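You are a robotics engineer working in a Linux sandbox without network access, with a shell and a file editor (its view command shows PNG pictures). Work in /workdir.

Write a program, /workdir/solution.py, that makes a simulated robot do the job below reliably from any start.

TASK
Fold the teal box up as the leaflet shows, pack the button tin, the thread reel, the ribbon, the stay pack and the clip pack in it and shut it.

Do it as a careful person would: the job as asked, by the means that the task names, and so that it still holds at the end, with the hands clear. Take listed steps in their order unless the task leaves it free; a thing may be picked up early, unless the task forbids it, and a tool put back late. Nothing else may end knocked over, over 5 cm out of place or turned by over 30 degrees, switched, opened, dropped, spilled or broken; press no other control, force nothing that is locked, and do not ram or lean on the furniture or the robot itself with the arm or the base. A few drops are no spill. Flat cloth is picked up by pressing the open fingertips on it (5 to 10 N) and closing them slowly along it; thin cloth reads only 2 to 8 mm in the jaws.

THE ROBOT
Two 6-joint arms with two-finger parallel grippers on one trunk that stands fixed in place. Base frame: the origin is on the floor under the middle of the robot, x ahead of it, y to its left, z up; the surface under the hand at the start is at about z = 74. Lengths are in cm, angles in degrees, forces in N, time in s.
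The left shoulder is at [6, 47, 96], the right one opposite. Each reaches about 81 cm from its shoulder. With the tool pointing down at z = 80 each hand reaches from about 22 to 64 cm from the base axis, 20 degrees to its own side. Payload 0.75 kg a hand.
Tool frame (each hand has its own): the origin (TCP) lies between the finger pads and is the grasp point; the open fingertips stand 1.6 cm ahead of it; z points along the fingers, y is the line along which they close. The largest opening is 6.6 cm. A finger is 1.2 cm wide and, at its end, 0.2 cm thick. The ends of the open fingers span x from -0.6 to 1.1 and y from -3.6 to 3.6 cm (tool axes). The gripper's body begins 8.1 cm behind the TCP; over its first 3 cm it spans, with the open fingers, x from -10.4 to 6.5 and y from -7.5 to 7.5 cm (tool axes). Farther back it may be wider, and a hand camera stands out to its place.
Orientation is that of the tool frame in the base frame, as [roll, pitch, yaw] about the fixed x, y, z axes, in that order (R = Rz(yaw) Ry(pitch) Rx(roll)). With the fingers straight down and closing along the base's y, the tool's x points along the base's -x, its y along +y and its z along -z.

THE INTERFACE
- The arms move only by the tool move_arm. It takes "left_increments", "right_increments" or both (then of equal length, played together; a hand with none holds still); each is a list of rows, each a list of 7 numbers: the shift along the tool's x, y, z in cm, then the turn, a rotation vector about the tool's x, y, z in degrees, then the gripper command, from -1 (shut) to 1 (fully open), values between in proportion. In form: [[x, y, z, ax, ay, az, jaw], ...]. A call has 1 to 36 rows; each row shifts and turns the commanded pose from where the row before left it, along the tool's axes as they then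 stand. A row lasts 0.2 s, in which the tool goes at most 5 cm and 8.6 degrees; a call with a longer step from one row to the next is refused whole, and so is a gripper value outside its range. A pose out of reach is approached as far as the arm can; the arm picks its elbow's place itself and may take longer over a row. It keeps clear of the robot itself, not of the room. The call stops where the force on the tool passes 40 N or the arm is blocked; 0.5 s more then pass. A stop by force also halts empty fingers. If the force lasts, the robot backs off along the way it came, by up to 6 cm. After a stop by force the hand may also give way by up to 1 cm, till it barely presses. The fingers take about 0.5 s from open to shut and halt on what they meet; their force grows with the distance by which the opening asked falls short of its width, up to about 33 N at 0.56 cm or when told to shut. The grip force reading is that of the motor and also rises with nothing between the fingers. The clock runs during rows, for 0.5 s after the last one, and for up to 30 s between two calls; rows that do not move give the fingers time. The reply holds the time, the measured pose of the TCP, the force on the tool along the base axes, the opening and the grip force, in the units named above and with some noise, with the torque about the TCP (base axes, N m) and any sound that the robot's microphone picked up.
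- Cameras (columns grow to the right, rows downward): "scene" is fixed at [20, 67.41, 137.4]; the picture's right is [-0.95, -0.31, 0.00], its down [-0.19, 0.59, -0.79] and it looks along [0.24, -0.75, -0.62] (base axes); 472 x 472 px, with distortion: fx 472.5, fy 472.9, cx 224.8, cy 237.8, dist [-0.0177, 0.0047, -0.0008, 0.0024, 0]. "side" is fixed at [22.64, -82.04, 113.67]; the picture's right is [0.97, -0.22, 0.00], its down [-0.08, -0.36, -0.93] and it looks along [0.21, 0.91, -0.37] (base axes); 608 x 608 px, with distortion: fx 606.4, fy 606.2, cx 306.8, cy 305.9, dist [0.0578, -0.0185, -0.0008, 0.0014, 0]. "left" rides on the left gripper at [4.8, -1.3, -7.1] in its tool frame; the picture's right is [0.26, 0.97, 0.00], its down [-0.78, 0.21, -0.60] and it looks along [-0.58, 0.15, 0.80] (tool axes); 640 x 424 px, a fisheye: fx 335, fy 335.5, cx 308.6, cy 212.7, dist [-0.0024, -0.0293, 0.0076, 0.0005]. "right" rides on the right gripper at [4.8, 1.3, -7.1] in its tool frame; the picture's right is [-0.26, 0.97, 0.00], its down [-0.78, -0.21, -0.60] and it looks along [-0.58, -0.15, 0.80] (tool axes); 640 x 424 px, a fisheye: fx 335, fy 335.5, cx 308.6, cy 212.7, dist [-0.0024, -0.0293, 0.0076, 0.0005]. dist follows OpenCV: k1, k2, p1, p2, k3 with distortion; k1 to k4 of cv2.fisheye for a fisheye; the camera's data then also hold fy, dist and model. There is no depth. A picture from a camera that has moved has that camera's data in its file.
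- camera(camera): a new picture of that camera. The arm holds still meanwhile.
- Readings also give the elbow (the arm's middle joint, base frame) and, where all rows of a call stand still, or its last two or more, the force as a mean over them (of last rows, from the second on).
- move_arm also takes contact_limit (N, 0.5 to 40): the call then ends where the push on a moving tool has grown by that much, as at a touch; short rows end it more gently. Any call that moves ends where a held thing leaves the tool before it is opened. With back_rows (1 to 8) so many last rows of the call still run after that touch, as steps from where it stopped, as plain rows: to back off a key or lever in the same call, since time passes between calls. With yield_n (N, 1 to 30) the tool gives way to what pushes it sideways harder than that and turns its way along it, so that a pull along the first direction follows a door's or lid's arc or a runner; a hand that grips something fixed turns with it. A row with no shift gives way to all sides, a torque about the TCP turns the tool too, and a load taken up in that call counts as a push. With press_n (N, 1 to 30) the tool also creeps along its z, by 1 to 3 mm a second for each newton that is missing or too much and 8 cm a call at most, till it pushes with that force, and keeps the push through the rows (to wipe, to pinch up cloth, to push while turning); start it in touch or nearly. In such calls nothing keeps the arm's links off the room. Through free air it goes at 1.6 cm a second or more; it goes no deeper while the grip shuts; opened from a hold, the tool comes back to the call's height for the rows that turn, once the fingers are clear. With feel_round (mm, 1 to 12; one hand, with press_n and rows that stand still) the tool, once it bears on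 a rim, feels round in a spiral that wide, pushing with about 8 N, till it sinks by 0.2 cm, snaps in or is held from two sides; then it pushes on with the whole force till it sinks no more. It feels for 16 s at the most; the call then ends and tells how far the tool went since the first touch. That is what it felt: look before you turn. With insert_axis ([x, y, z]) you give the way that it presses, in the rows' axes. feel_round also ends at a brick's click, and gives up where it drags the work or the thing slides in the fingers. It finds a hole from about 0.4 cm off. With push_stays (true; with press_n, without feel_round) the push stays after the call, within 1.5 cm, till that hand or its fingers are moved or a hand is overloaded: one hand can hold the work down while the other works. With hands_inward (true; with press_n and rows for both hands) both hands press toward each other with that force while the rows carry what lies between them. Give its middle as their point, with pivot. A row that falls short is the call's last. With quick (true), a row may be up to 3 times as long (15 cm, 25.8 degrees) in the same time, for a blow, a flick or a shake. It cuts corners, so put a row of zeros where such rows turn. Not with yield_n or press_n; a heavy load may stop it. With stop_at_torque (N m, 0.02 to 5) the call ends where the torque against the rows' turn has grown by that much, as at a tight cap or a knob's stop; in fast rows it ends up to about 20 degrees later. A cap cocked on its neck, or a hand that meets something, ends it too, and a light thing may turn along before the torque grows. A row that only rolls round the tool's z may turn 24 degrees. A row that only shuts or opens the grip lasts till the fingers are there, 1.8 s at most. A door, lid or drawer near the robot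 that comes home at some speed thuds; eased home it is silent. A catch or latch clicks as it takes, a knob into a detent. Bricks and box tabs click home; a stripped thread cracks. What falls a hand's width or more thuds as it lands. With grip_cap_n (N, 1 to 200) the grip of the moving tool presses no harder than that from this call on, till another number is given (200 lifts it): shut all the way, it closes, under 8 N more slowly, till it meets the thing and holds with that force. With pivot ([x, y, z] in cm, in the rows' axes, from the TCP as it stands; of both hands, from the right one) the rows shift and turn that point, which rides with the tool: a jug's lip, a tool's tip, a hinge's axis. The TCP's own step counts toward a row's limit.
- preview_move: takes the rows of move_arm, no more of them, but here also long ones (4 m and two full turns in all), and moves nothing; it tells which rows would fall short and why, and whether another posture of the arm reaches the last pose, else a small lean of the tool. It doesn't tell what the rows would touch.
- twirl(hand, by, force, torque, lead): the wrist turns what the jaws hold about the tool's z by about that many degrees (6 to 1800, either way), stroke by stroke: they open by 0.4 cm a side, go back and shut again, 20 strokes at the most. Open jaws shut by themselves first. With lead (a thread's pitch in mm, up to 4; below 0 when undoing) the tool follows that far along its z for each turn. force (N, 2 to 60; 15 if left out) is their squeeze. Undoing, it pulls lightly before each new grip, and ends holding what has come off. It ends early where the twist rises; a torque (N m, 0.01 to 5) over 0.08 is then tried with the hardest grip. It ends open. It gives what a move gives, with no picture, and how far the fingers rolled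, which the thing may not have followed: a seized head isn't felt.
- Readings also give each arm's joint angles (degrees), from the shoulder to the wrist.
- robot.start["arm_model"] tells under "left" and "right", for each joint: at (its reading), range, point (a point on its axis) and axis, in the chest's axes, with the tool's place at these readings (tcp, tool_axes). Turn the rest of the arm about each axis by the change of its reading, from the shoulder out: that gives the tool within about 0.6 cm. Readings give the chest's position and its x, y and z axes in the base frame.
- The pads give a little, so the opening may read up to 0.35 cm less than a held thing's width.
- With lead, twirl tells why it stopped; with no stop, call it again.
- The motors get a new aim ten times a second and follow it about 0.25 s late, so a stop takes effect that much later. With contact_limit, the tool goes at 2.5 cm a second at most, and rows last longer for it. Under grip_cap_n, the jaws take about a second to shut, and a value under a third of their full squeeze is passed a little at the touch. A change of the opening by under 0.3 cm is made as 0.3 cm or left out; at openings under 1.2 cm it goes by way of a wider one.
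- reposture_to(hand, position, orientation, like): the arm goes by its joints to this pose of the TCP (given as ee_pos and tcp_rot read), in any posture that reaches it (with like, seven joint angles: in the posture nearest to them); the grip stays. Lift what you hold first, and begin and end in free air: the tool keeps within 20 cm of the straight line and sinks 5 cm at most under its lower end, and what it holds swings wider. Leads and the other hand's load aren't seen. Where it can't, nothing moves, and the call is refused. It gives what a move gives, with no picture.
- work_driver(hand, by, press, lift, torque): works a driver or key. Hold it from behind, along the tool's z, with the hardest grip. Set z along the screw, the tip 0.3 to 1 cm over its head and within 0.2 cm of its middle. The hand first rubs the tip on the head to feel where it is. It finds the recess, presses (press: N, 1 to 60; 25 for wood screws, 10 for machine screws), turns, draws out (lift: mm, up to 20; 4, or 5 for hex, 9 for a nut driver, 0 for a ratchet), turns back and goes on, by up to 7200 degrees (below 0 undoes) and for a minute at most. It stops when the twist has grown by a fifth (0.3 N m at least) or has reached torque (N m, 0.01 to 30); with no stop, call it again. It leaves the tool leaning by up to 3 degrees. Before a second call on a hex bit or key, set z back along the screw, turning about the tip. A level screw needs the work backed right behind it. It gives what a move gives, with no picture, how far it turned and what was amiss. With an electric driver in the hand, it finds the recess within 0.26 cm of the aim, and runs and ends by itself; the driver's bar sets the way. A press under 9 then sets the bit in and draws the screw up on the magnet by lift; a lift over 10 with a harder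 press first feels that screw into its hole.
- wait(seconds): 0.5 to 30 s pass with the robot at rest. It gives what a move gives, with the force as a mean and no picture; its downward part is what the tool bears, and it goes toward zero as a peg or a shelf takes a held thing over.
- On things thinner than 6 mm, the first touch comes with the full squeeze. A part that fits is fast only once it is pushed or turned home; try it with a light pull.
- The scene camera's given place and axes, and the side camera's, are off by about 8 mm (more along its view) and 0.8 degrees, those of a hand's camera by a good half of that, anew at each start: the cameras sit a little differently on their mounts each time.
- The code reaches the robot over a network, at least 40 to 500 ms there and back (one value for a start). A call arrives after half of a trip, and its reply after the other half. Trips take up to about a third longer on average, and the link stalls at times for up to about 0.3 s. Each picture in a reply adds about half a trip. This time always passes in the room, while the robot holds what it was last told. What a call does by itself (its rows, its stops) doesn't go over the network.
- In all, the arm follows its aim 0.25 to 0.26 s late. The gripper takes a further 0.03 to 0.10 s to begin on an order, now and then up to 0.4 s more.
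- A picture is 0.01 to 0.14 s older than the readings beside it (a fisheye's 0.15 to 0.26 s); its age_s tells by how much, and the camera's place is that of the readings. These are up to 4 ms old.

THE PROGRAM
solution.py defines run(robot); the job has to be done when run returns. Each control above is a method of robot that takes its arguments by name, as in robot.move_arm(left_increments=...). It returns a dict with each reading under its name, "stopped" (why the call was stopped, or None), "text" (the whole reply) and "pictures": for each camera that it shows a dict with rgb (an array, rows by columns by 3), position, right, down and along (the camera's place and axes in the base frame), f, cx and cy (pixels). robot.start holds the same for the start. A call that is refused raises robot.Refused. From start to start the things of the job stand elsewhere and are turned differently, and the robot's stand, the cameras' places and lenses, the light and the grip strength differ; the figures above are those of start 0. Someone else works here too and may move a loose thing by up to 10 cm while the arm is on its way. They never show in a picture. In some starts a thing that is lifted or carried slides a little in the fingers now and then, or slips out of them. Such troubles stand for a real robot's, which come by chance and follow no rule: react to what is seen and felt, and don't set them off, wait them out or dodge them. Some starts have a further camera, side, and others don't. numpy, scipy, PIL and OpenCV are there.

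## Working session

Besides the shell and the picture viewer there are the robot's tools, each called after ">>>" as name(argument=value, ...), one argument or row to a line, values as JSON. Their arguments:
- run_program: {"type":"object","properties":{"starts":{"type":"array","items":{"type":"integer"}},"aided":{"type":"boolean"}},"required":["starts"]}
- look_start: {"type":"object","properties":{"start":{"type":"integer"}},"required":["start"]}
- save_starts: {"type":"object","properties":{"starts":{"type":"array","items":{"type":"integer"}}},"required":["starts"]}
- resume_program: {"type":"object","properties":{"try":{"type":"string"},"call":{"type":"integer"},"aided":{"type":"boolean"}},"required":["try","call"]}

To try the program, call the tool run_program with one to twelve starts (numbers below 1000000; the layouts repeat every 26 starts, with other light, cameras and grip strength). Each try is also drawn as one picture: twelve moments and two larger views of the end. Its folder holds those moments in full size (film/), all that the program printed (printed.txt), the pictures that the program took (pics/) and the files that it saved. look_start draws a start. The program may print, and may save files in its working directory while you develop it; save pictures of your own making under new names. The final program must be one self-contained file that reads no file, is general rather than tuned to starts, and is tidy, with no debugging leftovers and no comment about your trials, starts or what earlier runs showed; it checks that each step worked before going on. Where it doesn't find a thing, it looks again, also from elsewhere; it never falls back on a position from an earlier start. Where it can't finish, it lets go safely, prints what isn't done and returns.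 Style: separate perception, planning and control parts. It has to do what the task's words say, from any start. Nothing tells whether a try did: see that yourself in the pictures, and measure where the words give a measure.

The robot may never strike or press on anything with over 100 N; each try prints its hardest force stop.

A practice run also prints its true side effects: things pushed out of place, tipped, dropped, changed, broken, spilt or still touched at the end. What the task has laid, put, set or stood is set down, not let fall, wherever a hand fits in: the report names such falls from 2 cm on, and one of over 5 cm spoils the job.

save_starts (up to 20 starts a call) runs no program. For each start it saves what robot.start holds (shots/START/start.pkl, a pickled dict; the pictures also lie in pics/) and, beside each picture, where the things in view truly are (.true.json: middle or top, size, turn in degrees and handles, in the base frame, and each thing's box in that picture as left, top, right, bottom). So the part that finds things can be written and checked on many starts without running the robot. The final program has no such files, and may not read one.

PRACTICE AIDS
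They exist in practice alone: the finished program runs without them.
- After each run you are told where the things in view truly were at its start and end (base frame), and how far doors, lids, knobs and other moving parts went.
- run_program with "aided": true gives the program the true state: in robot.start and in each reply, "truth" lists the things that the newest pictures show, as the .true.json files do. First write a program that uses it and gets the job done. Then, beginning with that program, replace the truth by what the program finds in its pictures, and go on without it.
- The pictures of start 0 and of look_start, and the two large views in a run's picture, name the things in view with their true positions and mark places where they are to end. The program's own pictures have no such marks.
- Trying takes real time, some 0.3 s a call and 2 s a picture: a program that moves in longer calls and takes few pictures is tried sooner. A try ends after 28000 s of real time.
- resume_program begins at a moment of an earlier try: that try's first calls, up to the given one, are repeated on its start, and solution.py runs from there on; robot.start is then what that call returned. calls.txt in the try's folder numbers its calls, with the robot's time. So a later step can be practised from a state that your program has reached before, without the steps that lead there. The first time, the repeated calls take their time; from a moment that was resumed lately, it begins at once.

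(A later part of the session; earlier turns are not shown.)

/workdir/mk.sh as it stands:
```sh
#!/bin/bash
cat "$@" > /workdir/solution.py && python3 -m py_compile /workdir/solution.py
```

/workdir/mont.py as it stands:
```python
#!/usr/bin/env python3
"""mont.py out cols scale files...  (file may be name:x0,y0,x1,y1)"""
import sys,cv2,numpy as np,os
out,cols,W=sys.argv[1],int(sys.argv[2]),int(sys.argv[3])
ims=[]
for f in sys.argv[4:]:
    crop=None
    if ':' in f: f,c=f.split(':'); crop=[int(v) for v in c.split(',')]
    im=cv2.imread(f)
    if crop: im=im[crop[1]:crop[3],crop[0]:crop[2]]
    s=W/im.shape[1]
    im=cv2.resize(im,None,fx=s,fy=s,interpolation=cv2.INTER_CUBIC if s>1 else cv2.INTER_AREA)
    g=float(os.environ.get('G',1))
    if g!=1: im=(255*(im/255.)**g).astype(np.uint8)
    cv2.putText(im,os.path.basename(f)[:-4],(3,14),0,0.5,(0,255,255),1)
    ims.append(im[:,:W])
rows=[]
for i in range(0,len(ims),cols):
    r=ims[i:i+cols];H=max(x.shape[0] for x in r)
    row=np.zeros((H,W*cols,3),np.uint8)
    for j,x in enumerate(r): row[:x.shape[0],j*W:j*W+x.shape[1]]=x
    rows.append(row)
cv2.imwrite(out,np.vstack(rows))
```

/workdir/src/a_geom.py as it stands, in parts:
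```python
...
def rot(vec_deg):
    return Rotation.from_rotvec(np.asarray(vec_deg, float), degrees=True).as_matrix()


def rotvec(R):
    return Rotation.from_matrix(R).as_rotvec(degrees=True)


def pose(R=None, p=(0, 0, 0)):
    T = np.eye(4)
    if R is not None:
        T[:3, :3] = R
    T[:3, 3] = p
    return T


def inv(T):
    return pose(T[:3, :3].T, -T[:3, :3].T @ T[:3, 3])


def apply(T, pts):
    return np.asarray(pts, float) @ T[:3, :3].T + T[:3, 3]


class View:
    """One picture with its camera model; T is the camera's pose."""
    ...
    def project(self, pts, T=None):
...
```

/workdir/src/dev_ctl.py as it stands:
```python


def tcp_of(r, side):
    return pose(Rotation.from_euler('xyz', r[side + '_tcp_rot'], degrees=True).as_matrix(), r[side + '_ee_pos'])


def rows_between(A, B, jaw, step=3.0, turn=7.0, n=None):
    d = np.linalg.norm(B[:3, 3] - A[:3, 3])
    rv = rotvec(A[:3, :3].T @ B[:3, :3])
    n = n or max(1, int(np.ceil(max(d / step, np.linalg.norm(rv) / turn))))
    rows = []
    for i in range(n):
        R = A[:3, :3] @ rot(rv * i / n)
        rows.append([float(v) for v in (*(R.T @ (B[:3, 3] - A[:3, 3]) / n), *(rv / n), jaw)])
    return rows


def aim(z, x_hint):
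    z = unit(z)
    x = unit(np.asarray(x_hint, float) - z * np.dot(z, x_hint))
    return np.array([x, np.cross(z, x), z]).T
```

View /workdir/v/a.png

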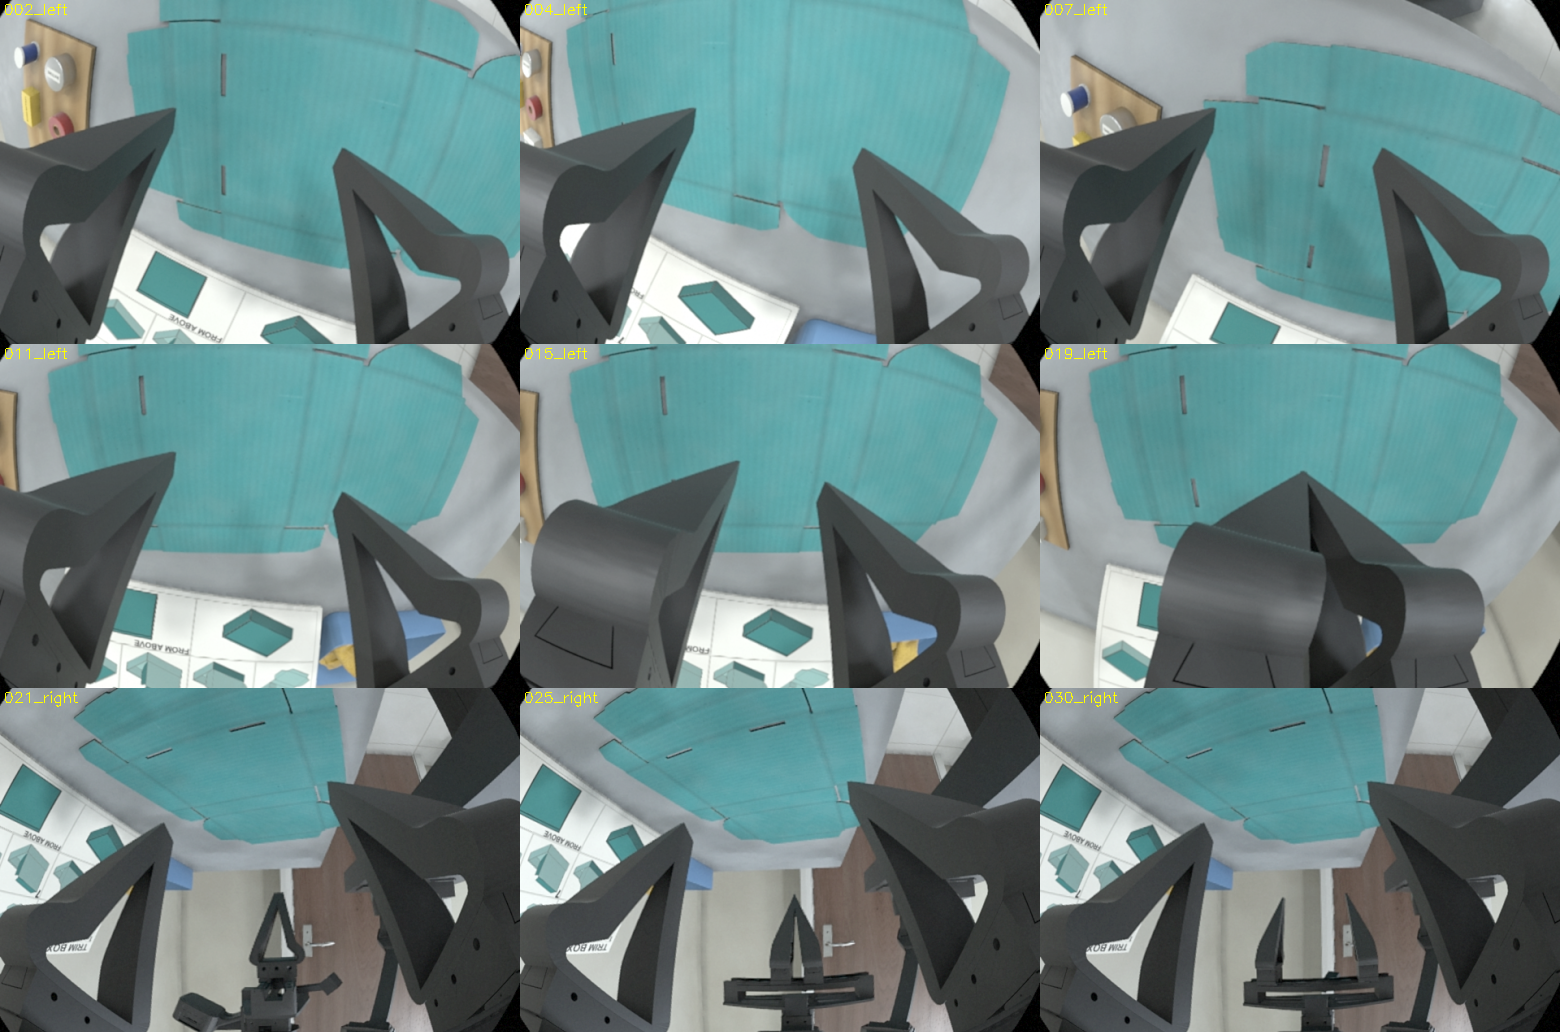

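```bash
cd /workdir; P=runs/004_start0/pics; G=0.7 ./mont.py v/a.png 3 520 $P/021_right.png:200,230,440,424 $P/025_right.png:220,230,460,424 $P/030_right.png:220,230,460,424
cat > dev.py <<'EOF'
import json,glob,sys,os,pickle
exec(open('/workdir/src/a_geom.py').read())
np.set_printoptions(precision=2,suppress=True,linewidth=160)
def load(path):
    path=path[:-4] if path.endswith('.png') else path
    d=json.load(open(path+'.json')); d['rgb']=cv2.imread(path+'.png')[...,::-1].copy()
    return d
EOF
python3 - <<'EOF'
from dev import *
v=View(load('shots/0/pics/000_left.png'))
B=pose(rot([0,0,11.3]),[41.4,3.2,74])
xs=np.arange(-17,17,0.04);ys=np.arange(-20,33,0.04)
X,Y=np.meshgrid(xs,ys,indexing='ij')
px=v.project(apply(B,np.stack([X,Y,0*X+0.3],-1))).astype(np.float32)
im=cv2.remap(v.rgb[...,::-1].copy(),px[...,0],px[...,1],cv2.INTER_CUBIC)
cv2.imwrite('v/b.png',im)
EOF
```

```text
(no output)
```

View /workdir/v/a.png

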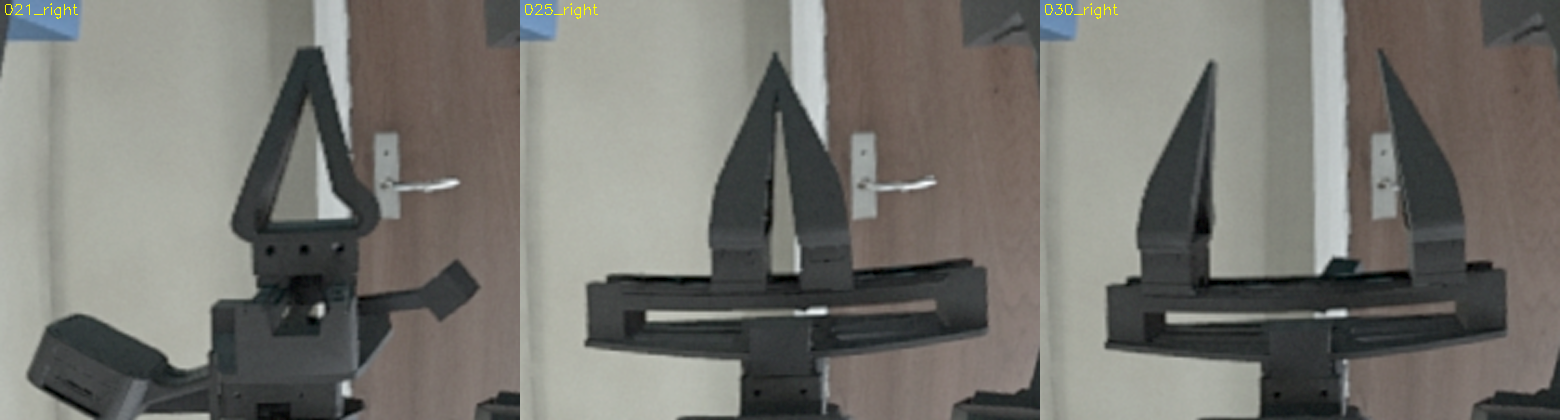

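View /workdir/v/b.png

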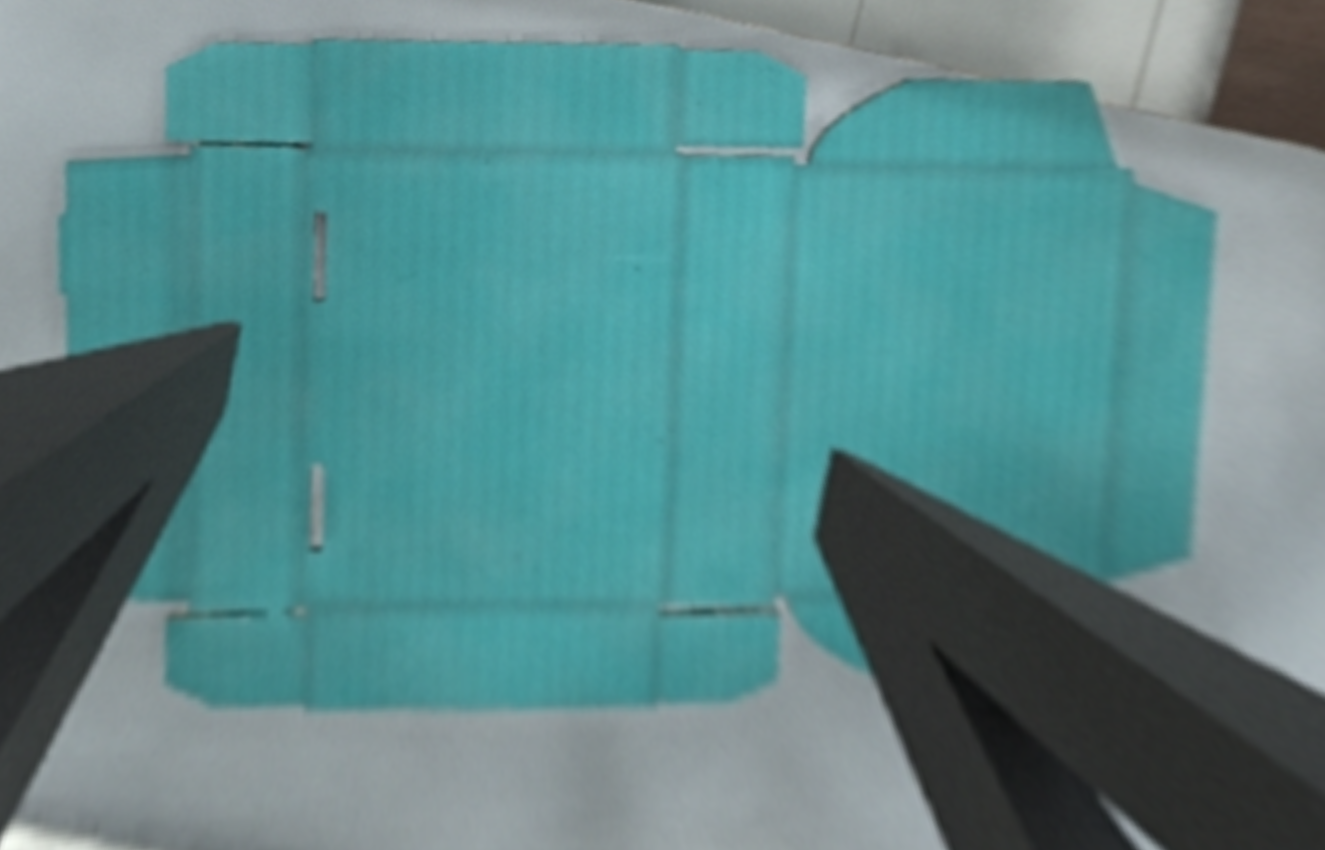

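```bash
cd /workdir; cat >> dev.py <<'EOF'
from scipy.ndimage import map_coordinates
def truth(s):
    th={}
    for c in ['scene','left','right','side']:
        try:d=json.load(open(f'/workdir/shots/{s}/pics/000_{c}.true.json'))
        except: continue
        for t in d['things']: th[t['name']]=t
    return th
def true_box(s):
    th=truth(s)
    m={'teal box':(0,0),'teal box back wall':(0,9.92),'teal box front wall':(0,-9.92),'teal box wall top':(0,-12.5),'teal box left side':(-11.93,0),'teal box left front ear':(-11.9,-10.18),'teal box left back ear':(-11.9,9.87),'teal box left lid wing':(-10.92,19.6),'teal box lid':(0,19.33),'teal box inner wall':(0,-15.06),'teal box right side':(11.93,0)}
    A=np.array([m[k] for k in m if k in th]);B=np.array([th[k]['centre'][:2] for k in m if k in th])
    a=A-A.mean(0);b=B-B.mean(0)
    ang=np.degrees(np.arctan2((a[:,0]*b[:,1]-a[:,1]*b[:,0]).sum(),(a*b).sum()))
    R=rot([0,0,ang]);p=B.mean(0)-R[:2,:2]@A.mean(0)
    return pose(R,[*p,74])
EOF
cat > t_outline.py <<'EOF'
from dev import *
half=[(0,-17.0),(9.2,-17.0),None,(9.9,-13.04),(13.1,-13.04),None,(14.05,-11.5),(14.05,-7.4),None,(14.2,-7.2),(14.2,7.2),None,(14.05,7.4),(14.05,10.6),None,(13.1,12.42),(9.9,12.42),None,(12.65,17),(12.65,24.5),None,(7.5,30.3),(0,30.3),None,(9.2,-17),(9.2,-13.2)]
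segs=[]
for a,b in zip(half,half[1:]):
    if a and b: segs+= [(a,b),((-b[0],b[1]),(-a[0],a[1]))]
P=[];N=[]
for a,b in segs:
    a=np.array(a);b=np.array(b);L=np.linalg.norm(b-a);d=(b-a)/L
    for t in np.arange(0.2,L-0.1,0.4):
        q=a+d*t
        if q[1]<-16.9 and 3<abs(q[0])<7.8: continue
        P.append([*q,0.3]);N.append([d[1],-d[0],0])
P=np.array(P);N=np.array(N)
def fit(v,B,verbose=False):
    rgb=v.rgb.astype(np.float32);teal=rgb[...,1]-rgb[...,0];br=rgb.mean(-1)
    T=v.T.copy()
    for rng in (30,20,10,6,4,4):
        W=apply(B,P);px=v.project(W,T);n=v.project(apply(B,P+0.05*N),T)-px
        tt=v.project(apply(B,P+0.05*np.cross([0,0,1],N)),T)-px;tt/=np.linalg.norm(tt,axis=1,keepdims=True)
        n-=tt*(n*tt).sum(1,keepdims=True);n/=np.linalg.norm(n,axis=1,keepdims=True)
        s=np.arange(-rng-4,rng+4.01,0.5)
        S=px[:,None]+s[None,:,None]*n[:,None]
        pr=map_coordinates(teal,[S[...,1],S[...,0]],order=1,cval=np.nan);pb=map_coordinates(br,[S[...,1],S[...,0]],order=1,cval=np.nan)
        g=pr[:,6:-10]+pr[:,7:-9]-pr[:,9:-7]-pr[:,10:-6];g=np.nan_to_num(g)
        k=g.argmax(1);i=np.arange(len(P))
        ok=(g[i,k]>20)&(pb[i,k+15]>0.8*pb[i,k+1])&(k>1)&(k<g.shape[1]-2)
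        kk=np.clip(k,2,g.shape[1]-3);w=np.stack([g[i,kk+j] for j in range(-2,3)],1);w=np.maximum(w-0.6*w.max(1,keepdims=True),0)+1e-6
        off=s[kk+8]+0.5*(w*np.arange(-2,3)).sum(1)/w.sum(1)
        tg=px+off[:,None]*n
        def res(x):
            return np.r_[((v.project(W[ok],T@pose(rot(x[3:]),x[:3]))-tg[ok])*n[ok]).sum(1),x*0.05]
        r=least_squares(res,np.zeros(6),loss='soft_l1',f_scale=0.7);T=T@pose(rot(r.x[3:]),r.x[:3])
    return T,ok.sum(),np.median(abs(r.fun[:-6]))
if __name__=='__main__':
    xs=np.arange(-15,15,0.02);ys=np.arange(-18,32,0.02)
    X,Y=np.meshgrid(xs,ys,indexing='ij');acc=[]
    for s in range(26):
        v=View(load(f'shots/{s}/pics/000_left.png'));B=true_box(s)
        T,n,e=fit(v,B);D=inv(v.T)@T
        tcp=np.array([0,0,0])
        print(s,n,round(e,2),T[:3,3]-v.T[:3,3],v.T[:3,:3]@rotvec(D[:3,:3]))
        if e<0.4 and n>100:
            px=v.project(apply(B,np.stack([X,Y,0*X+0.3],-1)),T).astype(np.float32)
            im=cv2.remap(v.rgb[...,::-1].copy(),px[...,0],px[...,1],cv2.INTER_CUBIC)
            acc.append(im)
    tot=0;wt=0
    for im in acc:
        w=(cv2.erode((im.mean(-1)>75).astype(np.uint8)|0,np.ones((1,1)))>0).astype(np.uint8)
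        w=cv2.erode(cv2.morphologyEx(w,cv2.MORPH_CLOSE,np.ones((25,25))),np.ones((25,25))).astype(np.float32)[...,None]
        tot=tot+im*w;wt=wt+w
    im=(tot/(wt+1e-6)).astype(np.uint8);cv2.imwrite('v/blank.png',im)
EOF
python3 t_outline.py; python3 - <<'EOF'
import cv2,numpy as np
im=cv2.imread('/workdir/v/blank.png')[:750].copy()
for y in range(-18,32):
    c=int((y+18)/0.02); im[::4,c]=(0,0,255); cv2.putText(im,str(y),(c+2,740),0,0.5,(0,0,0),1)
for x in range(-15,0):
    r=int((x+15)/0.02); im[r,::4]=(0,0,255); cv2.putText(im,str(x),(2,r+14),0,0.5,(0,0,0),1); cv2.putText(im,str(x),(1252,r+14),0,0.5,(0,0,0),1)
cv2.imwrite('/workdir/v/a.png',np.vstack([im[:,:1250],im[:,1250:]]))
EOF
```

```text
0 212 0.41 [-0.94 -1.34 -0.58] [ 2.91 -3.65  0.94]
1 208 0.37 [-0.01  1.09 -0.96] [-0.36  0.14 -2.84]
2 182 0.46 [-0.23  0.06 -0.31] [-3.01  1.14  1.02]
3 199 0.41 [-0.15 -1.09 -0.13] [-0.51 -1.12  4.75]
4 167 0.37 [-0.41 -0.38  0.86] [-0.38  1.31 -0.51]
5 145 0.85 [-0.57 -0.64 -0.36] [-3.57 -1.7  -1.59]
6 215 0.4 [-0.95 -0.37  0.23] [-2.79 -1.01 -1.51]
7 204 0.44 [-0.44  0.66  0.16] [-0.36  0.9  -2.54]
8 196 0.46 [-0.72 -0.29  0.85] [-1.78  1.34  2.87]
9 219 0.39 [-0.58 -0.89 -0.65] [ 0.06 -1.95  3.15]
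10 198 0.44 [-0.27 -0.29  0.18] [-0.52 -1.68  0.67]
11 166 0.3 [ 0.67  0.64 -0.8 ] [ 1.38 -0.09  1.99]
12 194 0.45 [ 0.37 -0.11 -1.08] [ 1.99 -2.21 -2.43]
13 205 0.29 [0.   0.1  0.78] [-2.24  1.95  0.99]
14 191 0.45 [-0.02  1.17  0.12] [-0.71 -0.39 -0.51]
15 198 0.48 [-0.29 -0.56  0.44] [ 2.31 -2.99  0.97]
16 183 0.46 [-0.35  0.27 -0.17] [-1.05 -0.39 -3.13]
17 189 0.41 [-0.67 -0.39 -0.02] [ 1.94 -2.56  2.21]
18 146 0.39 [-0.58  2.13 -0.63] [-4.88 -0.09 -0.23]
19 168 0.43 [-1.09 -1.5   0.03] [ 2.94 -3.61  2.83]
20 209 0.42 [ 0.67  0.22 -1.32] [ 1.34 -1.26 -1.64]
21 208 0.34 [-0.45  0.31 -0.35] [0.63 0.57 2.14]
22 202 0.48 [-0.21  1.04  0.2 ] [-3.05  2.49 -0.43]
23 202 0.39 [ 0.75  0.4  -0.73] [ 1.89 -0.07  0.02]
24 174 0.44 [-0.24  1.02  0.79] [-2.16  0.96 -0.24]
25 215 0.39 [-0.09  0.   -0.6 ] [ 3.4  -0.45  2.44]
```

View /workdir/v/a.png

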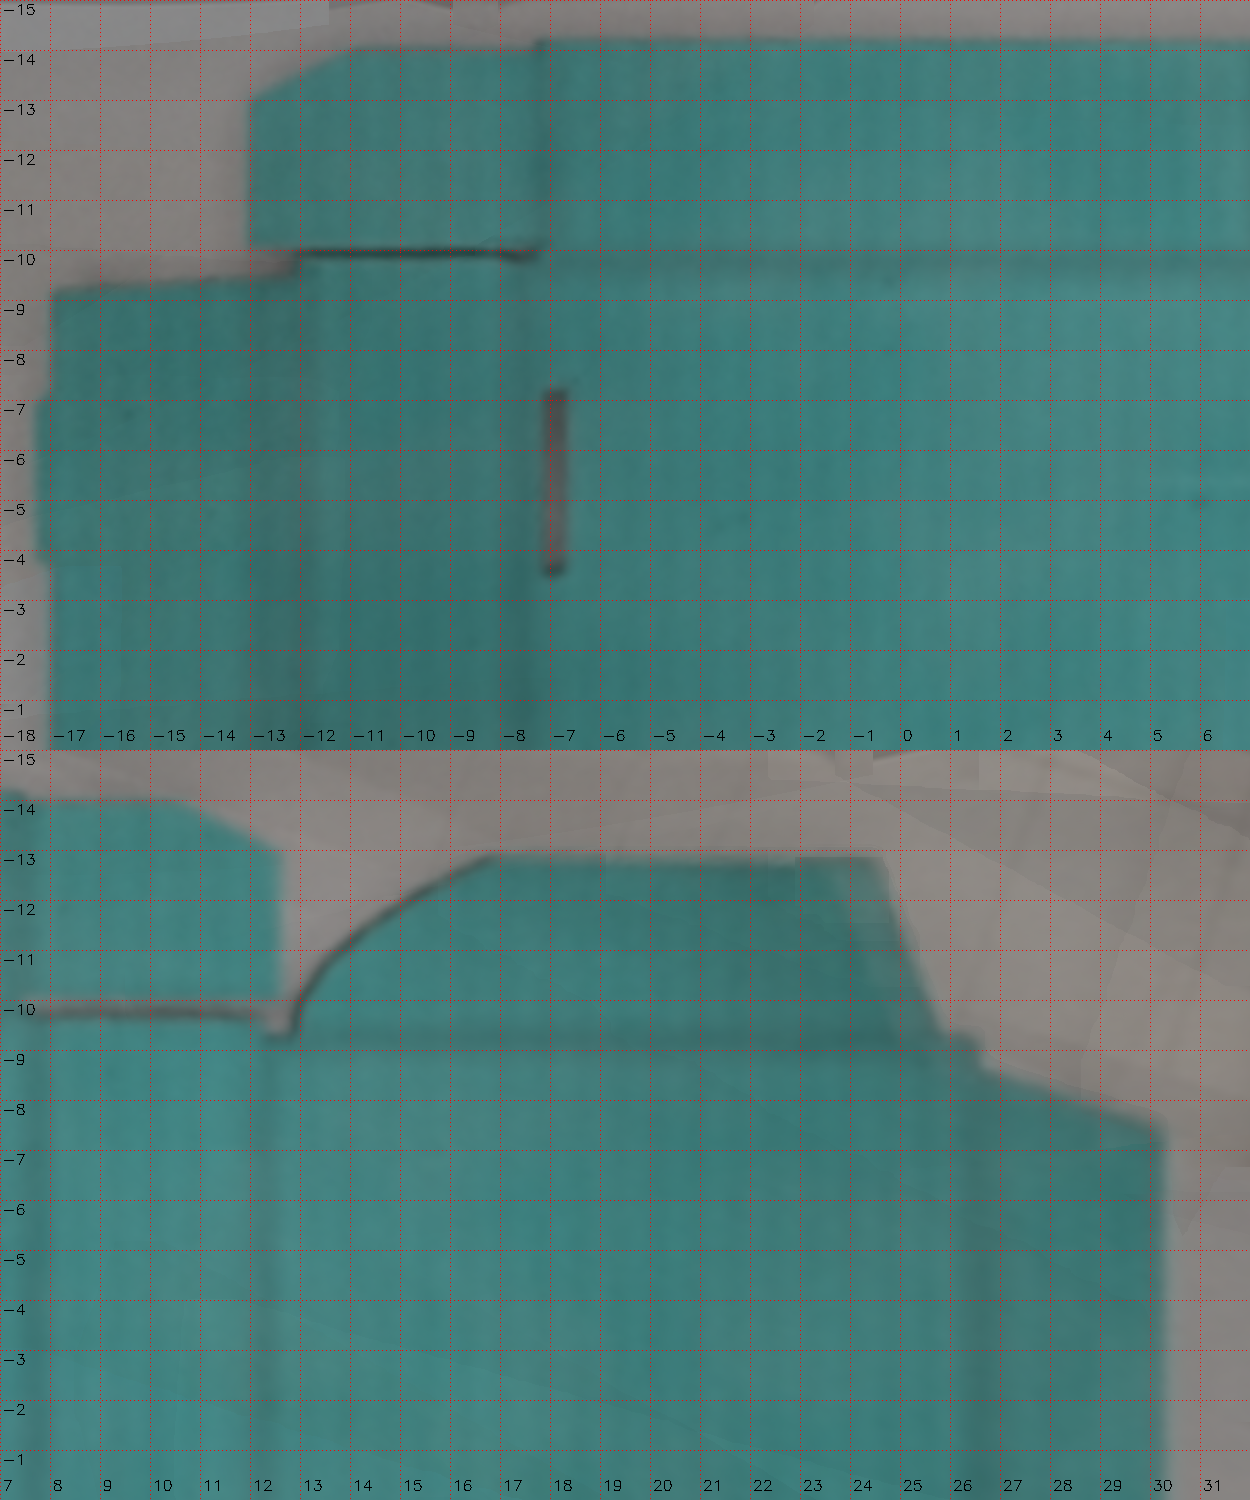

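```bash
cd /workdir; cat > t_outline2.py <<'EOF'
import t_outline as o
from t_outline import *
half=[(0,-17.0),(3.2,-17.0),None,(4.0,-17.3),(6.7,-17.3),None,(7.5,-17.0),(9.1,-17.0),(9.45,-13.2),None,(10.0,-13.04),(12.95,-13.04),(13.95,-11.05),(13.95,-7.6),None,(14.2,-7.2),(14.2,7.2),None,(13.95,7.6),(13.95,10.45),(12.9,12.42),(10.0,12.42),None,(10.0,12.9),(10.7,13.4),(11.7,14.7),(12.65,16.7),(12.65,24.3),(9.4,25.45),None,(8.55,26.7),(7.45,29.95),(0,29.95)]
segs=[(a,b) for a,b in zip(half,half[1:]) if a and b]
P=[];N=[];I=[];U=[]
for k,(a,b) in enumerate(segs):
  for m in (1,-1):
    A=np.array(a)*[m,1];Bq=np.array(b)*[m,1];L=np.linalg.norm(Bq-A);d=(Bq-A)/L
    for t in np.arange(0.3,L-0.2,0.3):
        q=A+d*t;P.append([*q,0.3]);N.append([m*d[1],-m*d[0],0]);I.append(k);U.append(t/L)
o.P=P=np.array(P);o.N=N=np.array(N);I=np.array(I);U=np.array(U)
R=[]
for s in range(26):
    v=View(load(f'shots/{s}/pics/000_left.png'));B=true_box(s)
    T,n,e=fit(v,B)
    if e>0.4: print(s,e);continue
    rgb=v.rgb.astype(np.float32);teal=rgb[...,1]-rgb[...,0];br=rgb.mean(-1)
    ss=np.arange(-0.6,0.61,0.02)
    S=v.project(apply(B,P[:,None]+ss[None,:,None]*N[:,None]),T)
    pr=map_coordinates(teal,[S[...,1],S[...,0]],order=1,cval=np.nan);pb=map_coordinates(br,[S[...,1],S[...,0]],order=1,cval=np.nan)
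    a=pr[:,:6].mean(1);b=pr[:,-6:].mean(1)
    off=((pr-b[:,None])/(a-b)[:,None]).mean(1)*1.22-0.61
    off[~((a-b>20)&(pb[:,-1]>0.8*pb[:,0]))]=np.nan
    R.append(off)
R=np.array(R)
for k,sg in enumerate(segs):
    print(sg,[np.round(np.nanmedian(R[:,(I==k)&m]),2) for m in (U<0.5,U>=0.5)],np.round(np.nanstd(R[:,I==k]),2))
EOF
python3 t_outline2.py 2>/dev/null | sed 's/np.float64//g'
```

```text
1 0.43766415982173135
2 0.4692821099723448
3 0.4320869660372877
5 0.4640767330472082
6 0.4013391185727819
7 0.4521560366299555
9 0.4047139256866553
10 0.44999252216682983
11 0.41908274934987555
12 0.46212193231018744
13 0.41765647371252795
14 0.4682495017396293
15 0.45764997132251856
16 0.42082098738511653
17 0.42932574382703154
18 0.47833876087656313
19 0.4441804134565909
20 0.4333126227462321
21 0.45774621093721124
22 0.429539374014897
23 0.43186455062176726
24 0.4617387406979758
25 0.4263283602387641
((0, -17.0), (3.2, -17.0)) [np.float32(0.08), np.float32(0.04)] 0.03
((4.0, -17.3), (6.7, -17.3)) [np.float32(0.0), np.float32(0.0)] 0.01
((7.5, -17.0), (9.1, -17.0)) [np.float32(-0.03), np.float32(-0.03)] 0.02
((9.1, -17.0), (9.45, -13.2)) [np.float32(-0.0), np.float32(-0.05)] 0.08
((10.0, -13.04), (12.95, -13.04)) [np.float32(0.0), np.float32(0.07)] 0.1
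((12.95, -13.04), (13.95, -11.05)) [np.float32(0.03), np.float32(0.04)] 0.03
((13.95, -11.05), (13.95, -7.6)) [np.float32(0.01), np.float32(-0.01)] 0.03
((14.2, -7.2), (14.2, 7.2)) [np.float32(-0.05), np.float32(-0.06)] 0.02
((13.95, 7.6), (13.95, 10.45)) [np.float32(-0.01), np.float32(0.0)] 0.03
((13.95, 10.45), (12.9, 12.42)) [np.float32(0.03), np.float32(0.05)] 0.02
((12.9, 12.42), (10.0, 12.42)) [np.float32(0.07), np.float32(0.05)] 0.06
((10.0, 12.9), (10.7, 13.4)) [np.float32(-0.25), np.float32(-0.08)] 0.08
((10.7, 13.4), (11.7, 14.7)) [np.float32(-0.03), np.float32(-0.0)] 0.03
((11.7, 14.7), (12.65, 16.7)) [np.float32(0.05), np.float32(0.09)] 0.11
((12.65, 16.7), (12.65, 24.3)) [np.float32(0.13), np.float32(0.13)] 0.05
((12.65, 24.3), (9.4, 25.45)) [np.float32(-0.02), np.float32(0.03)] 0.07
((8.55, 26.7), (7.45, 29.95)) [np.float32(-0.0), np.float32(-0.01)] 0.07
((7.45, 29.95), (0, 29.95)) [np.float32(-0.03), np.float32(-0.02)] 0.02
```

```bash
cd /workdir; cat > src/dev_kin.py <<'EOF'


class Kin:
    """Ideal ViperX-like chain, angles as the readings give them (six joints)."""
    UP, FORE, HAND = 30.59, 30.0, 19.98
    LO = np.array([-175, -104, 2, -175, -105, -175.])
    HI = np.array([175, 70, 178, 175, 126, 175.])

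    def __init__(self, side):
        self.s = 1 if side == 'left' else -1
        self.base = np.array([6.0, 47.0 * self.s, 96.0])

    def fk(self, q):
        s = self.s
        R = rot([0, 0, -s * q[0]]) @ rot([0, q[1], 0])
        p = self.base + R @ np.array([6.0, 0, 30.0])
        R = R @ rot([0, q[2] - 90, 0])
        p = p + R @ np.array([self.FORE, 0, 0])
        R = R @ rot([-s * q[3], 0, 0]) @ rot([0, q[4], 0])
        p = p + R @ np.array([self.HAND, 0, 0])
        R = R @ rot([s * q[5], 0, 0]) @ np.array([[0, 0, 1.], [0, 1, 0], [-1, 0, 0]])
        return pose(R, p)
EOF
python3 - <<'EOF'
from dev import *
exec(open('src/dev_kin.py').read())
for s in (0,3,7):
  st=pickle.load(open(f'shots/{s}/start.pkl','rb'))
  for side in ('left','right'):
    m=st['arm_model'][side];q=np.delete(m['at'],2)
    T=Kin(side).fk(q);print(q,T[:3,3]-[0,0,96]-m['tcp'],rotvec(T[:3,:3].T@np.array(m['tool_axes']).T))
EOF
```

```text
[ 64.58  39.6   41.28   0.03 100.2   64.21] [ 0.01 -0.03 -0.03] [  -0.06   -0.01 -128.47]
[17.29 -7.99 97.47  0.01 91.25 17.13] [0.03 0.01 0.01] [ 0.02 -0.04 34.3 ]
[63.74 34.44 61.12  0.13 85.41 63.34] [ 0.01 -0.04 -0.03] [  -0.05   -0.01 -126.72]
[ 28.53  -6.66 112.59  -0.12  74.81  28.38] [0.04 0.01 0.  ] [ 0.02 -0.04 56.8 ]
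[ 56.57  41.11  33.64   0.18 106.23  56.18] [ 0.01 -0.03 -0.04] [  -0.04   -0.02 -112.41]
[ 24.86  -5.25 104.74  -0.05  81.31  24.63] [ 0.03  0.01 -0.  ] [ 0.02 -0.05 49.31]
```

```bash
cd /workdir; cat > src/dev_kin.py <<'EOF'


class Kin:
    """Ideal ViperX-like chain, angles as the readings give them (six joints)."""
    UP, FORE, HAND = 30.594, 30.0, 19.98
    LO = np.array([-175, -104, 2, -175, -105, -175.])
    HI = np.array([175, 70, 178, 175, 126, 175.])
    TOOL = np.array([[0, 0, 1.], [0, 1, 0], [-1, 0, 0]])

    def __init__(self, side):
        self.s = 1 if side == 'left' else -1
        self.base = np.array([6.0, 47.0 * self.s, 96.0])

    def chain(self, q):
        s = self.s
        R0 = rot([0, 0, -s * q[0]])
        R1 = R0 @ rot([0, q[1], 0])
        elbow = self.base + R1 @ np.array([6.0, 0, 30.0])
        R2 = R1 @ rot([0, q[2] - 90, 0])
        wrist = elbow + R2[:, 0] * self.FORE
        R4 = R2 @ rot([-s * q[3], 0, 0]) @ rot([0, q[4], 0])
        T = pose(R4 @ rot([-s * q[5], 0, 0]) @ self.TOOL, wrist + R4[:, 0] * self.HAND)
        axes = np.array([[0, 0, -s], R1[:, 1], R1[:, 1], -s * R2[:, 0], R4[:, 1], -s * R4[:, 0]])
        return T, axes, np.array([self.base, self.base, elbow, wrist, wrist, wrist])

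    def fk(self, q):
        return self.chain(q)[0]

    def ik(self, T, near=None):
        s = self.s
        w = T[:3, 3] - T[:3, 2] * self.HAND - self.base
        d = np.linalg.norm(w)
        if d > self.UP + self.FORE - 0.01:
            return None
        az = np.degrees(np.arctan2(w[1], w[0]))
        el = np.degrees(np.arctan2(w[2], np.hypot(w[0], w[1])))
        a = np.degrees(np.arccos((self.UP**2 + d * d - self.FORE**2) / (2 * self.UP * d)))
        b = np.degrees(np.arccos((self.FORE**2 + d * d - self.UP**2) / (2 * self.FORE * d)))
        q1 = 78.69 - el - a
        q2 = 90 - q1 - el + b
        M = (rot([0, 0, az]) @ rot([0, q1 + q2 - 90, 0])).T @ T[:3, :3] @ self.TOOL.T
        e = Rotation.from_matrix(M).as_euler('XYX', degrees=True)
        sols = [np.array([-s * az, q1, q2, *(np.array([-s * (e[0] + f), e[1] * (1 - f / 90), -s * (e[2] + f)]) + 180) % 360 - 180]) for f in (0, 180)]
        if near is None:
            return sols[0]
        return min(sols, key=lambda q: np.abs(q - near).sum())
EOF
cat > src/dev_rig.py <<'EOF'


import pickle
LOG = []


class Rig:
    def __init__(self, robot):
        np.set_printoptions(precision=2, suppress=True, linewidth=160)
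        self.robot = robot
        self.r = robot.start
        self.cmd = {s: tcp_of(self.r, s) for s in ('left', 'right')}
        self.jaw = {s: self.r[s + '_width'] / 3.3 - 1 for s in ('left', 'right')}
        self.kin = {s: Kin(s) for s in ('left', 'right')}

    def read(self, s):
        return tcp_of(self.r, s)

    def q(self, s):
        return np.delete(self.r[s + '_joint angles'], 2)

    def go(self, s, Bs, jaw=None, step=3.0, turn=7.0, hold=0, say=True, **kw):
        if jaw is not None:
            self.jaw[s] = jaw
        if not isinstance(Bs, list):
            Bs = [Bs]
        rows = []
        for B in Bs:
            rows += rows_between(self.cmd[s], B, self.jaw[s], step, turn)
            self.cmd[s] = B
        rows += [[0, 0, 0, 0, 0, 0, self.jaw[s]]] * hold
        for i in range(0, len(rows), 36):
            self.r = r = self.robot.move_arm(**{s + '_increments': rows[i:i + 36]}, **kw)
            if r['stopped']:
                print('STOPPED', r['stopped'])
                self.cmd[s] = self.read(s)
                break
        if say:
            T = self.read(s)
            print(s, 't', r['t'], 'cmd', B[:3, 3], 'err', T[:3, 3] - B[:3, 3], rotvec(T[:3, :3] @ B[:3, :3].T).round(1), 'F', r[s + '_ft_force'], 'w', r[s + '_width'], [l for l in r['text'].split('\n') if 'sound' in l or 'short' in l or 'hear' in l])
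        LOG.append(('move', s, B, {k: v for k, v in r.items() if k not in ('pictures',)}))
        return r

    def snap(self, cam):
        r = self.robot.camera(camera=cam)
        LOG.append(('pic', cam, r['pictures'][cam], {k: v for k, v in self.r.items() if k != 'pictures'}, r.get('truth')))
        self.truth = r.get('truth')
        return View(r['pictures'][cam])

    def save(self):
        pickle.dump(LOG, open('log.pkl', 'wb'))


def tool(az, tilt, roll=0):
    """Tool pointing to azimuth az, tilted from straight down; roll 0 has the camera underneath/behind."""
    return rot([0, 0, az]) @ rot([0, 180 - tilt, 0]) @ rot([0, 0, roll])
EOF
cat > exp/e3.py <<'EOF'
def run(robot):
    g = Rig(robot)
    rng = np.random.default_rng(1)
    g.go('right', pose(tool(20, 0), [34, -36, 100]))
    for s, sg in (('left', 1), ('right', -1)):
        n = 0
        while n < 14:
            R = tool(-sg * rng.uniform(0, 110), rng.uniform(10, 50), rng.uniform(-100, 100))
            T = pose(R, [rng.uniform(34, 48), rng.uniform(-8, 14), rng.uniform(83, 92)])
            q = g.kin[s].ik(T)
            if q is None or q[2] < 50 or abs(q[3]) > 100 or abs(q[5]) > 150 or q[4] < 20:
                continue
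            look = R @ np.array([-0.4, 0.15 * sg, 0.9])
            hit = T[:3, 3] + look * (74 - T[2, 3]) / look[2]
            if look[2] > -0.55 or abs(hit[0] - 40) > 9 or abs(hit[1] - 8) > 18:
                continue
            n += 1
            g.go(s, T, hold=1)
            print('   q', g.q(s), g.q(s) - q)
            g.snap(s)
        g.go(s, pose(tool(-20 * sg, 0), [34, 36 * sg, 100]))
    g.save()
EOF
./mk.sh src/a_geom.py src/dev_ctl.py src/dev_kin.py src/dev_rig.py exp/e3.py
```

```text
(no output)
```

>>> run_program(
  starts=[1],
)

```text
start 1: the program ran to its end; ended at 97 s after 59 calls; force stops 0; side effects: none; picture: runs/005_start1/film.png
truly, at the start (base frame, cm): teal box middle [39.9, 4.3, 74.1], turned -2.0 degrees; button tin middle [37.5, -25.6, 75.9], turned -111.0 degrees; teal box inside top [39.9, 4.5, 74.3], turned -2.0 degrees; thread reel middle [34.4, -33.7, 76.3], turned -111.0 degrees; ribbon middle [45.5, -28.7, 75.7], turned -111.0 degrees; stay pack middle [42.6, -36.6, 75.8], turned -21.0 degrees; clip pack middle [52.6, -33.8, 75.9], turned -111.0 degrees; teal box left front ear middle [27.6, -5.4, 74.1], turned to -0.0 degrees (shut 90.0, open 0.0); teal box left side middle [28.0, 4.7, 74.1], turned to 0.0 degrees (shut 90.0, open 0.0); teal box front wall middle [39.5, -5.6, 74.1], turned to -0.0 degrees (shut 90.0, open 0.0); teal box wall top middle [39.4, -8.2, 74.1], turned to -0.0 degrees (shut 90.0, open 0.0); teal box inner wall middle [39.3, -10.7, 74.1], turned to 0.0 degrees (shut 90.0, open 0.0); teal box left back ear middle [28.3, 14.6, 74.1], turned to 0.0 degrees (shut 90.0, open 0.0); trim board middle [44.0, -32.6, 74.4], turned -111.0 degrees; teal box back wall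 middle [40.2, 14.2, 74.1], turned to -0.0 degrees (shut 90.0, open 0.0); teal box right front ear middle [51.4, -6.3, 74.1], turned to -0.0 degrees (shut 90.0, open 0.0)
truly, at the end (base frame, cm): teal box middle [39.9, 4.3, 74.1], turned -2.0 degrees; button tin middle [37.5, -25.6, 75.9], turned -111.0 degrees; teal box inside top [39.9, 4.5, 74.3], turned -2.0 degrees; thread reel middle [34.4, -33.7, 76.3], turned -111.0 degrees; ribbon middle [45.5, -28.7, 75.7], turned -111.0 degrees; stay pack middle [42.6, -36.6, 75.8], turned -21.0 degrees; clip pack middle [52.6, -33.8, 75.9], turned -111.0 degrees; teal box front wall middle [39.5, -5.6, 74.1], turned to -0.0 degrees (shut 90.0, open 0.0); teal box wall top middle [39.4, -8.2, 74.1], turned to -0.0 degrees (shut 90.0, open 0.0); teal box right side middle [51.8, 3.9, 74.1], turned to 0.0 degrees (shut 90.0, open 0.0); teal box inner wall middle [39.3, -10.7, 74.1], turned to 0.0 degrees (shut 90.0, open 0.0); teal box back wall middle [40.2, 14.2, 74.1], turned to -0.0 degrees (shut 90.0, open 0.0); teal box right back ear middle [52.1, 13.7, 74.1], turned to 0.0 degrees (shut 90.0, open 0.0); teal box left front ear middle [27.6, -5.4, 74.1], turned to -0.0 degrees (shut 90.0, open 0.0); teal box right front ear middle [51.4, -6.3, 74.1], turned to -0.0 degrees (shut 90.0, open 0.0); teal box left side middle [28.0, 4.7, 74.1], turned to 0.0 degrees (shut 90.0, open 0.0)
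truly, parts that move: teal box left front ear turns from 90 (shut) to 0 (open) degrees: -0 at the start, -0 to -0 on the way, -0 at the end; teal box left side turns from 90 (shut) to 0 (open) degrees: 0 at the start, 0 to 0 on the way, 0 at the end; teal box front wall turns from 90 (shut) to 0 (open) degrees: -0 at the start, -0 to -0 on the way, -0 at the end; teal box wall top turns from 90 (shut) to 0 (open) degrees: -0 at the start, -0 to -0 on the way, -0 at the end; teal box inner wall turns from 90 (shut) to 0 (open) degrees: 0 at the start, 0 to 0 on the way, 0 at the end; teal box left back ear turns from 90 (shut) to 0 (open) degrees: 0 at the start, 0 to 0 on the way, 0 at the end; teal box back wall turns from 90 (shut) to 0 (open) degrees: -0 at the start, -0 to -0 on the way, -0 at the end; teal box right front ear turns from 90 (shut) to 0 (open) degrees: -0 at the start, -0 to -0 on the way, -0 at the end
 12.8] F [-12.3, -10.2, 11.4] w 6.6 ['right hand out of reach, approached as far as the arm can: row 8 (row 8: the arm would meet the other arm; short by 1.5 cm and 7.0 degrees)']
   q [57.2 45.4 56.5 -0.7 61.8 -7.9] [ 2.92 -4.56  3.83 -1.49 -0.44 -9.95]
right t 75.5 cmd [39.04  3.93 86.31] err [-0.71 -1.7  -0.1 ] [-3.6 -1.1  6.6] F [5.3, 7.8, 0.2] w 6.6 []
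   q [52.3 39.  73.4 18.2 46.5 12.8] [-0.54 -1.37  1.76 -0.83  3.53 -6.59]
right t 77.6 cmd [39.47  2.94 84.62] err [-1.64 -0.83  1.03] [-2.  -2.7 10.2] F [-13.0, -14.1, 3.9] w 6.6 []
   q [52.3 45.1 61.  15.8 62.8 34.7] [ 1.12 -2.71  2.52 -1.71  2.42 -8.48]
right t 80.7 cmd [37.06 -0.27 86.46] err [-0.58 -1.81 -0.67] [-3.8 -0.7  6.7] F [5.1, 7.5, -3.8] w 6.6 []
   q [ 50.8  35.   79.8  17.4  52.4 -17.6] [-0.46 -0.45  1.31 -2.02  3.3  -5.77]
right t 83.6 cmd [42.26  3.05 83.34] err [-0.96 -1.42  0.6 ] [-3.2 -1.5  7.4] F [-7.5, -6.3, 2.9] w 6.6 []
   q [42.8 45.1 73.8 51.9 48.1 -4.6] [-0.67 -1.28 -0.6  -6.25  5.99 -1.08]
right t 85.7 cmd [39.15 -2.46 84.  ] err [-0.35 -1.65 -0.27] [-3.6 -0.9  7.3] F [9.8, 7.8, -5.6] w 6.6 []
   q [41.1 34.  95.3 59.  38.8 -2.8] [-1.75  0.01 -1.39 -9.34  5.8   1.25]
right t 88.0 cmd [36.27 10.08 89.98] err [-1.88 -1.86 -0.04] [-2.8 -1.6  6.9] F [-6.5, -10.6, 0.8] w 6.6 []
   q [59.9 34.7 79.3 19.7 27.6 54.7] [ -0.2   -3.69   5.88   5.32   1.09 -12.03]
right t 90.9 cmd [39.07 -1.64 89.48] err [-0.5  -1.62 -0.55] [-4.  -0.6  6.7] F [0.2, -0.5, -5.0] w 6.6 []
   q [ 57.5  31.2  80.3 -14.5  52.1 121.9] [-0.31 -1.69  3.91 -0.59 -0.54 -7.22]
right t 94.0 cmd [34.5  -7.01 90.82] err [ 2.81  1.72 -1.11] [-48.5 -27.8  98.2] F [7.4, 10.4, -2.4] w 6.6 ['right hand out of reach, approached as far as the arm can: row 10 (row 10: joint 6 at its end (1 is at the shoulder); short by 0.2 cm and 4.0 degrees)']
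   q [ 54.1  22.9  93.7  -4.3  39.3 175.2] [ -6.91   8.96 -17.53  37.22  14.51 208.24]
right t 95.3 cmd [35.55  1.8  83.99] err [ 1.77 -7.08  5.71] [-21.1 -52.2 112. ] F [3.8, 4.4, -3.0] w 6.6 ['right hand out of reach, approached as far as the arm can: row 1 (row 1: joint 6 at its end (1 is at the shoulder); short by 2.0 cm and 6.0 degrees)']
   q [ 54.1  22.9  93.8  -4.4  39.2 175.3] [ -0.3  -15.77  16.08 -22.39  -6.12 251.59]
right t 96.6 cmd [ 34. -36. 100.] err [ 4.22 30.28 -9.28] [  27.5   16.7 -139.3] F [1.1, 1.4, -6.1] w 6.6 ['right hand out of reach, approached as far as the arm can: row 1 (row 1: joint 6 at its end (1 is at the shoulder); short by 0.9 cm and 3.0 degrees)']
```

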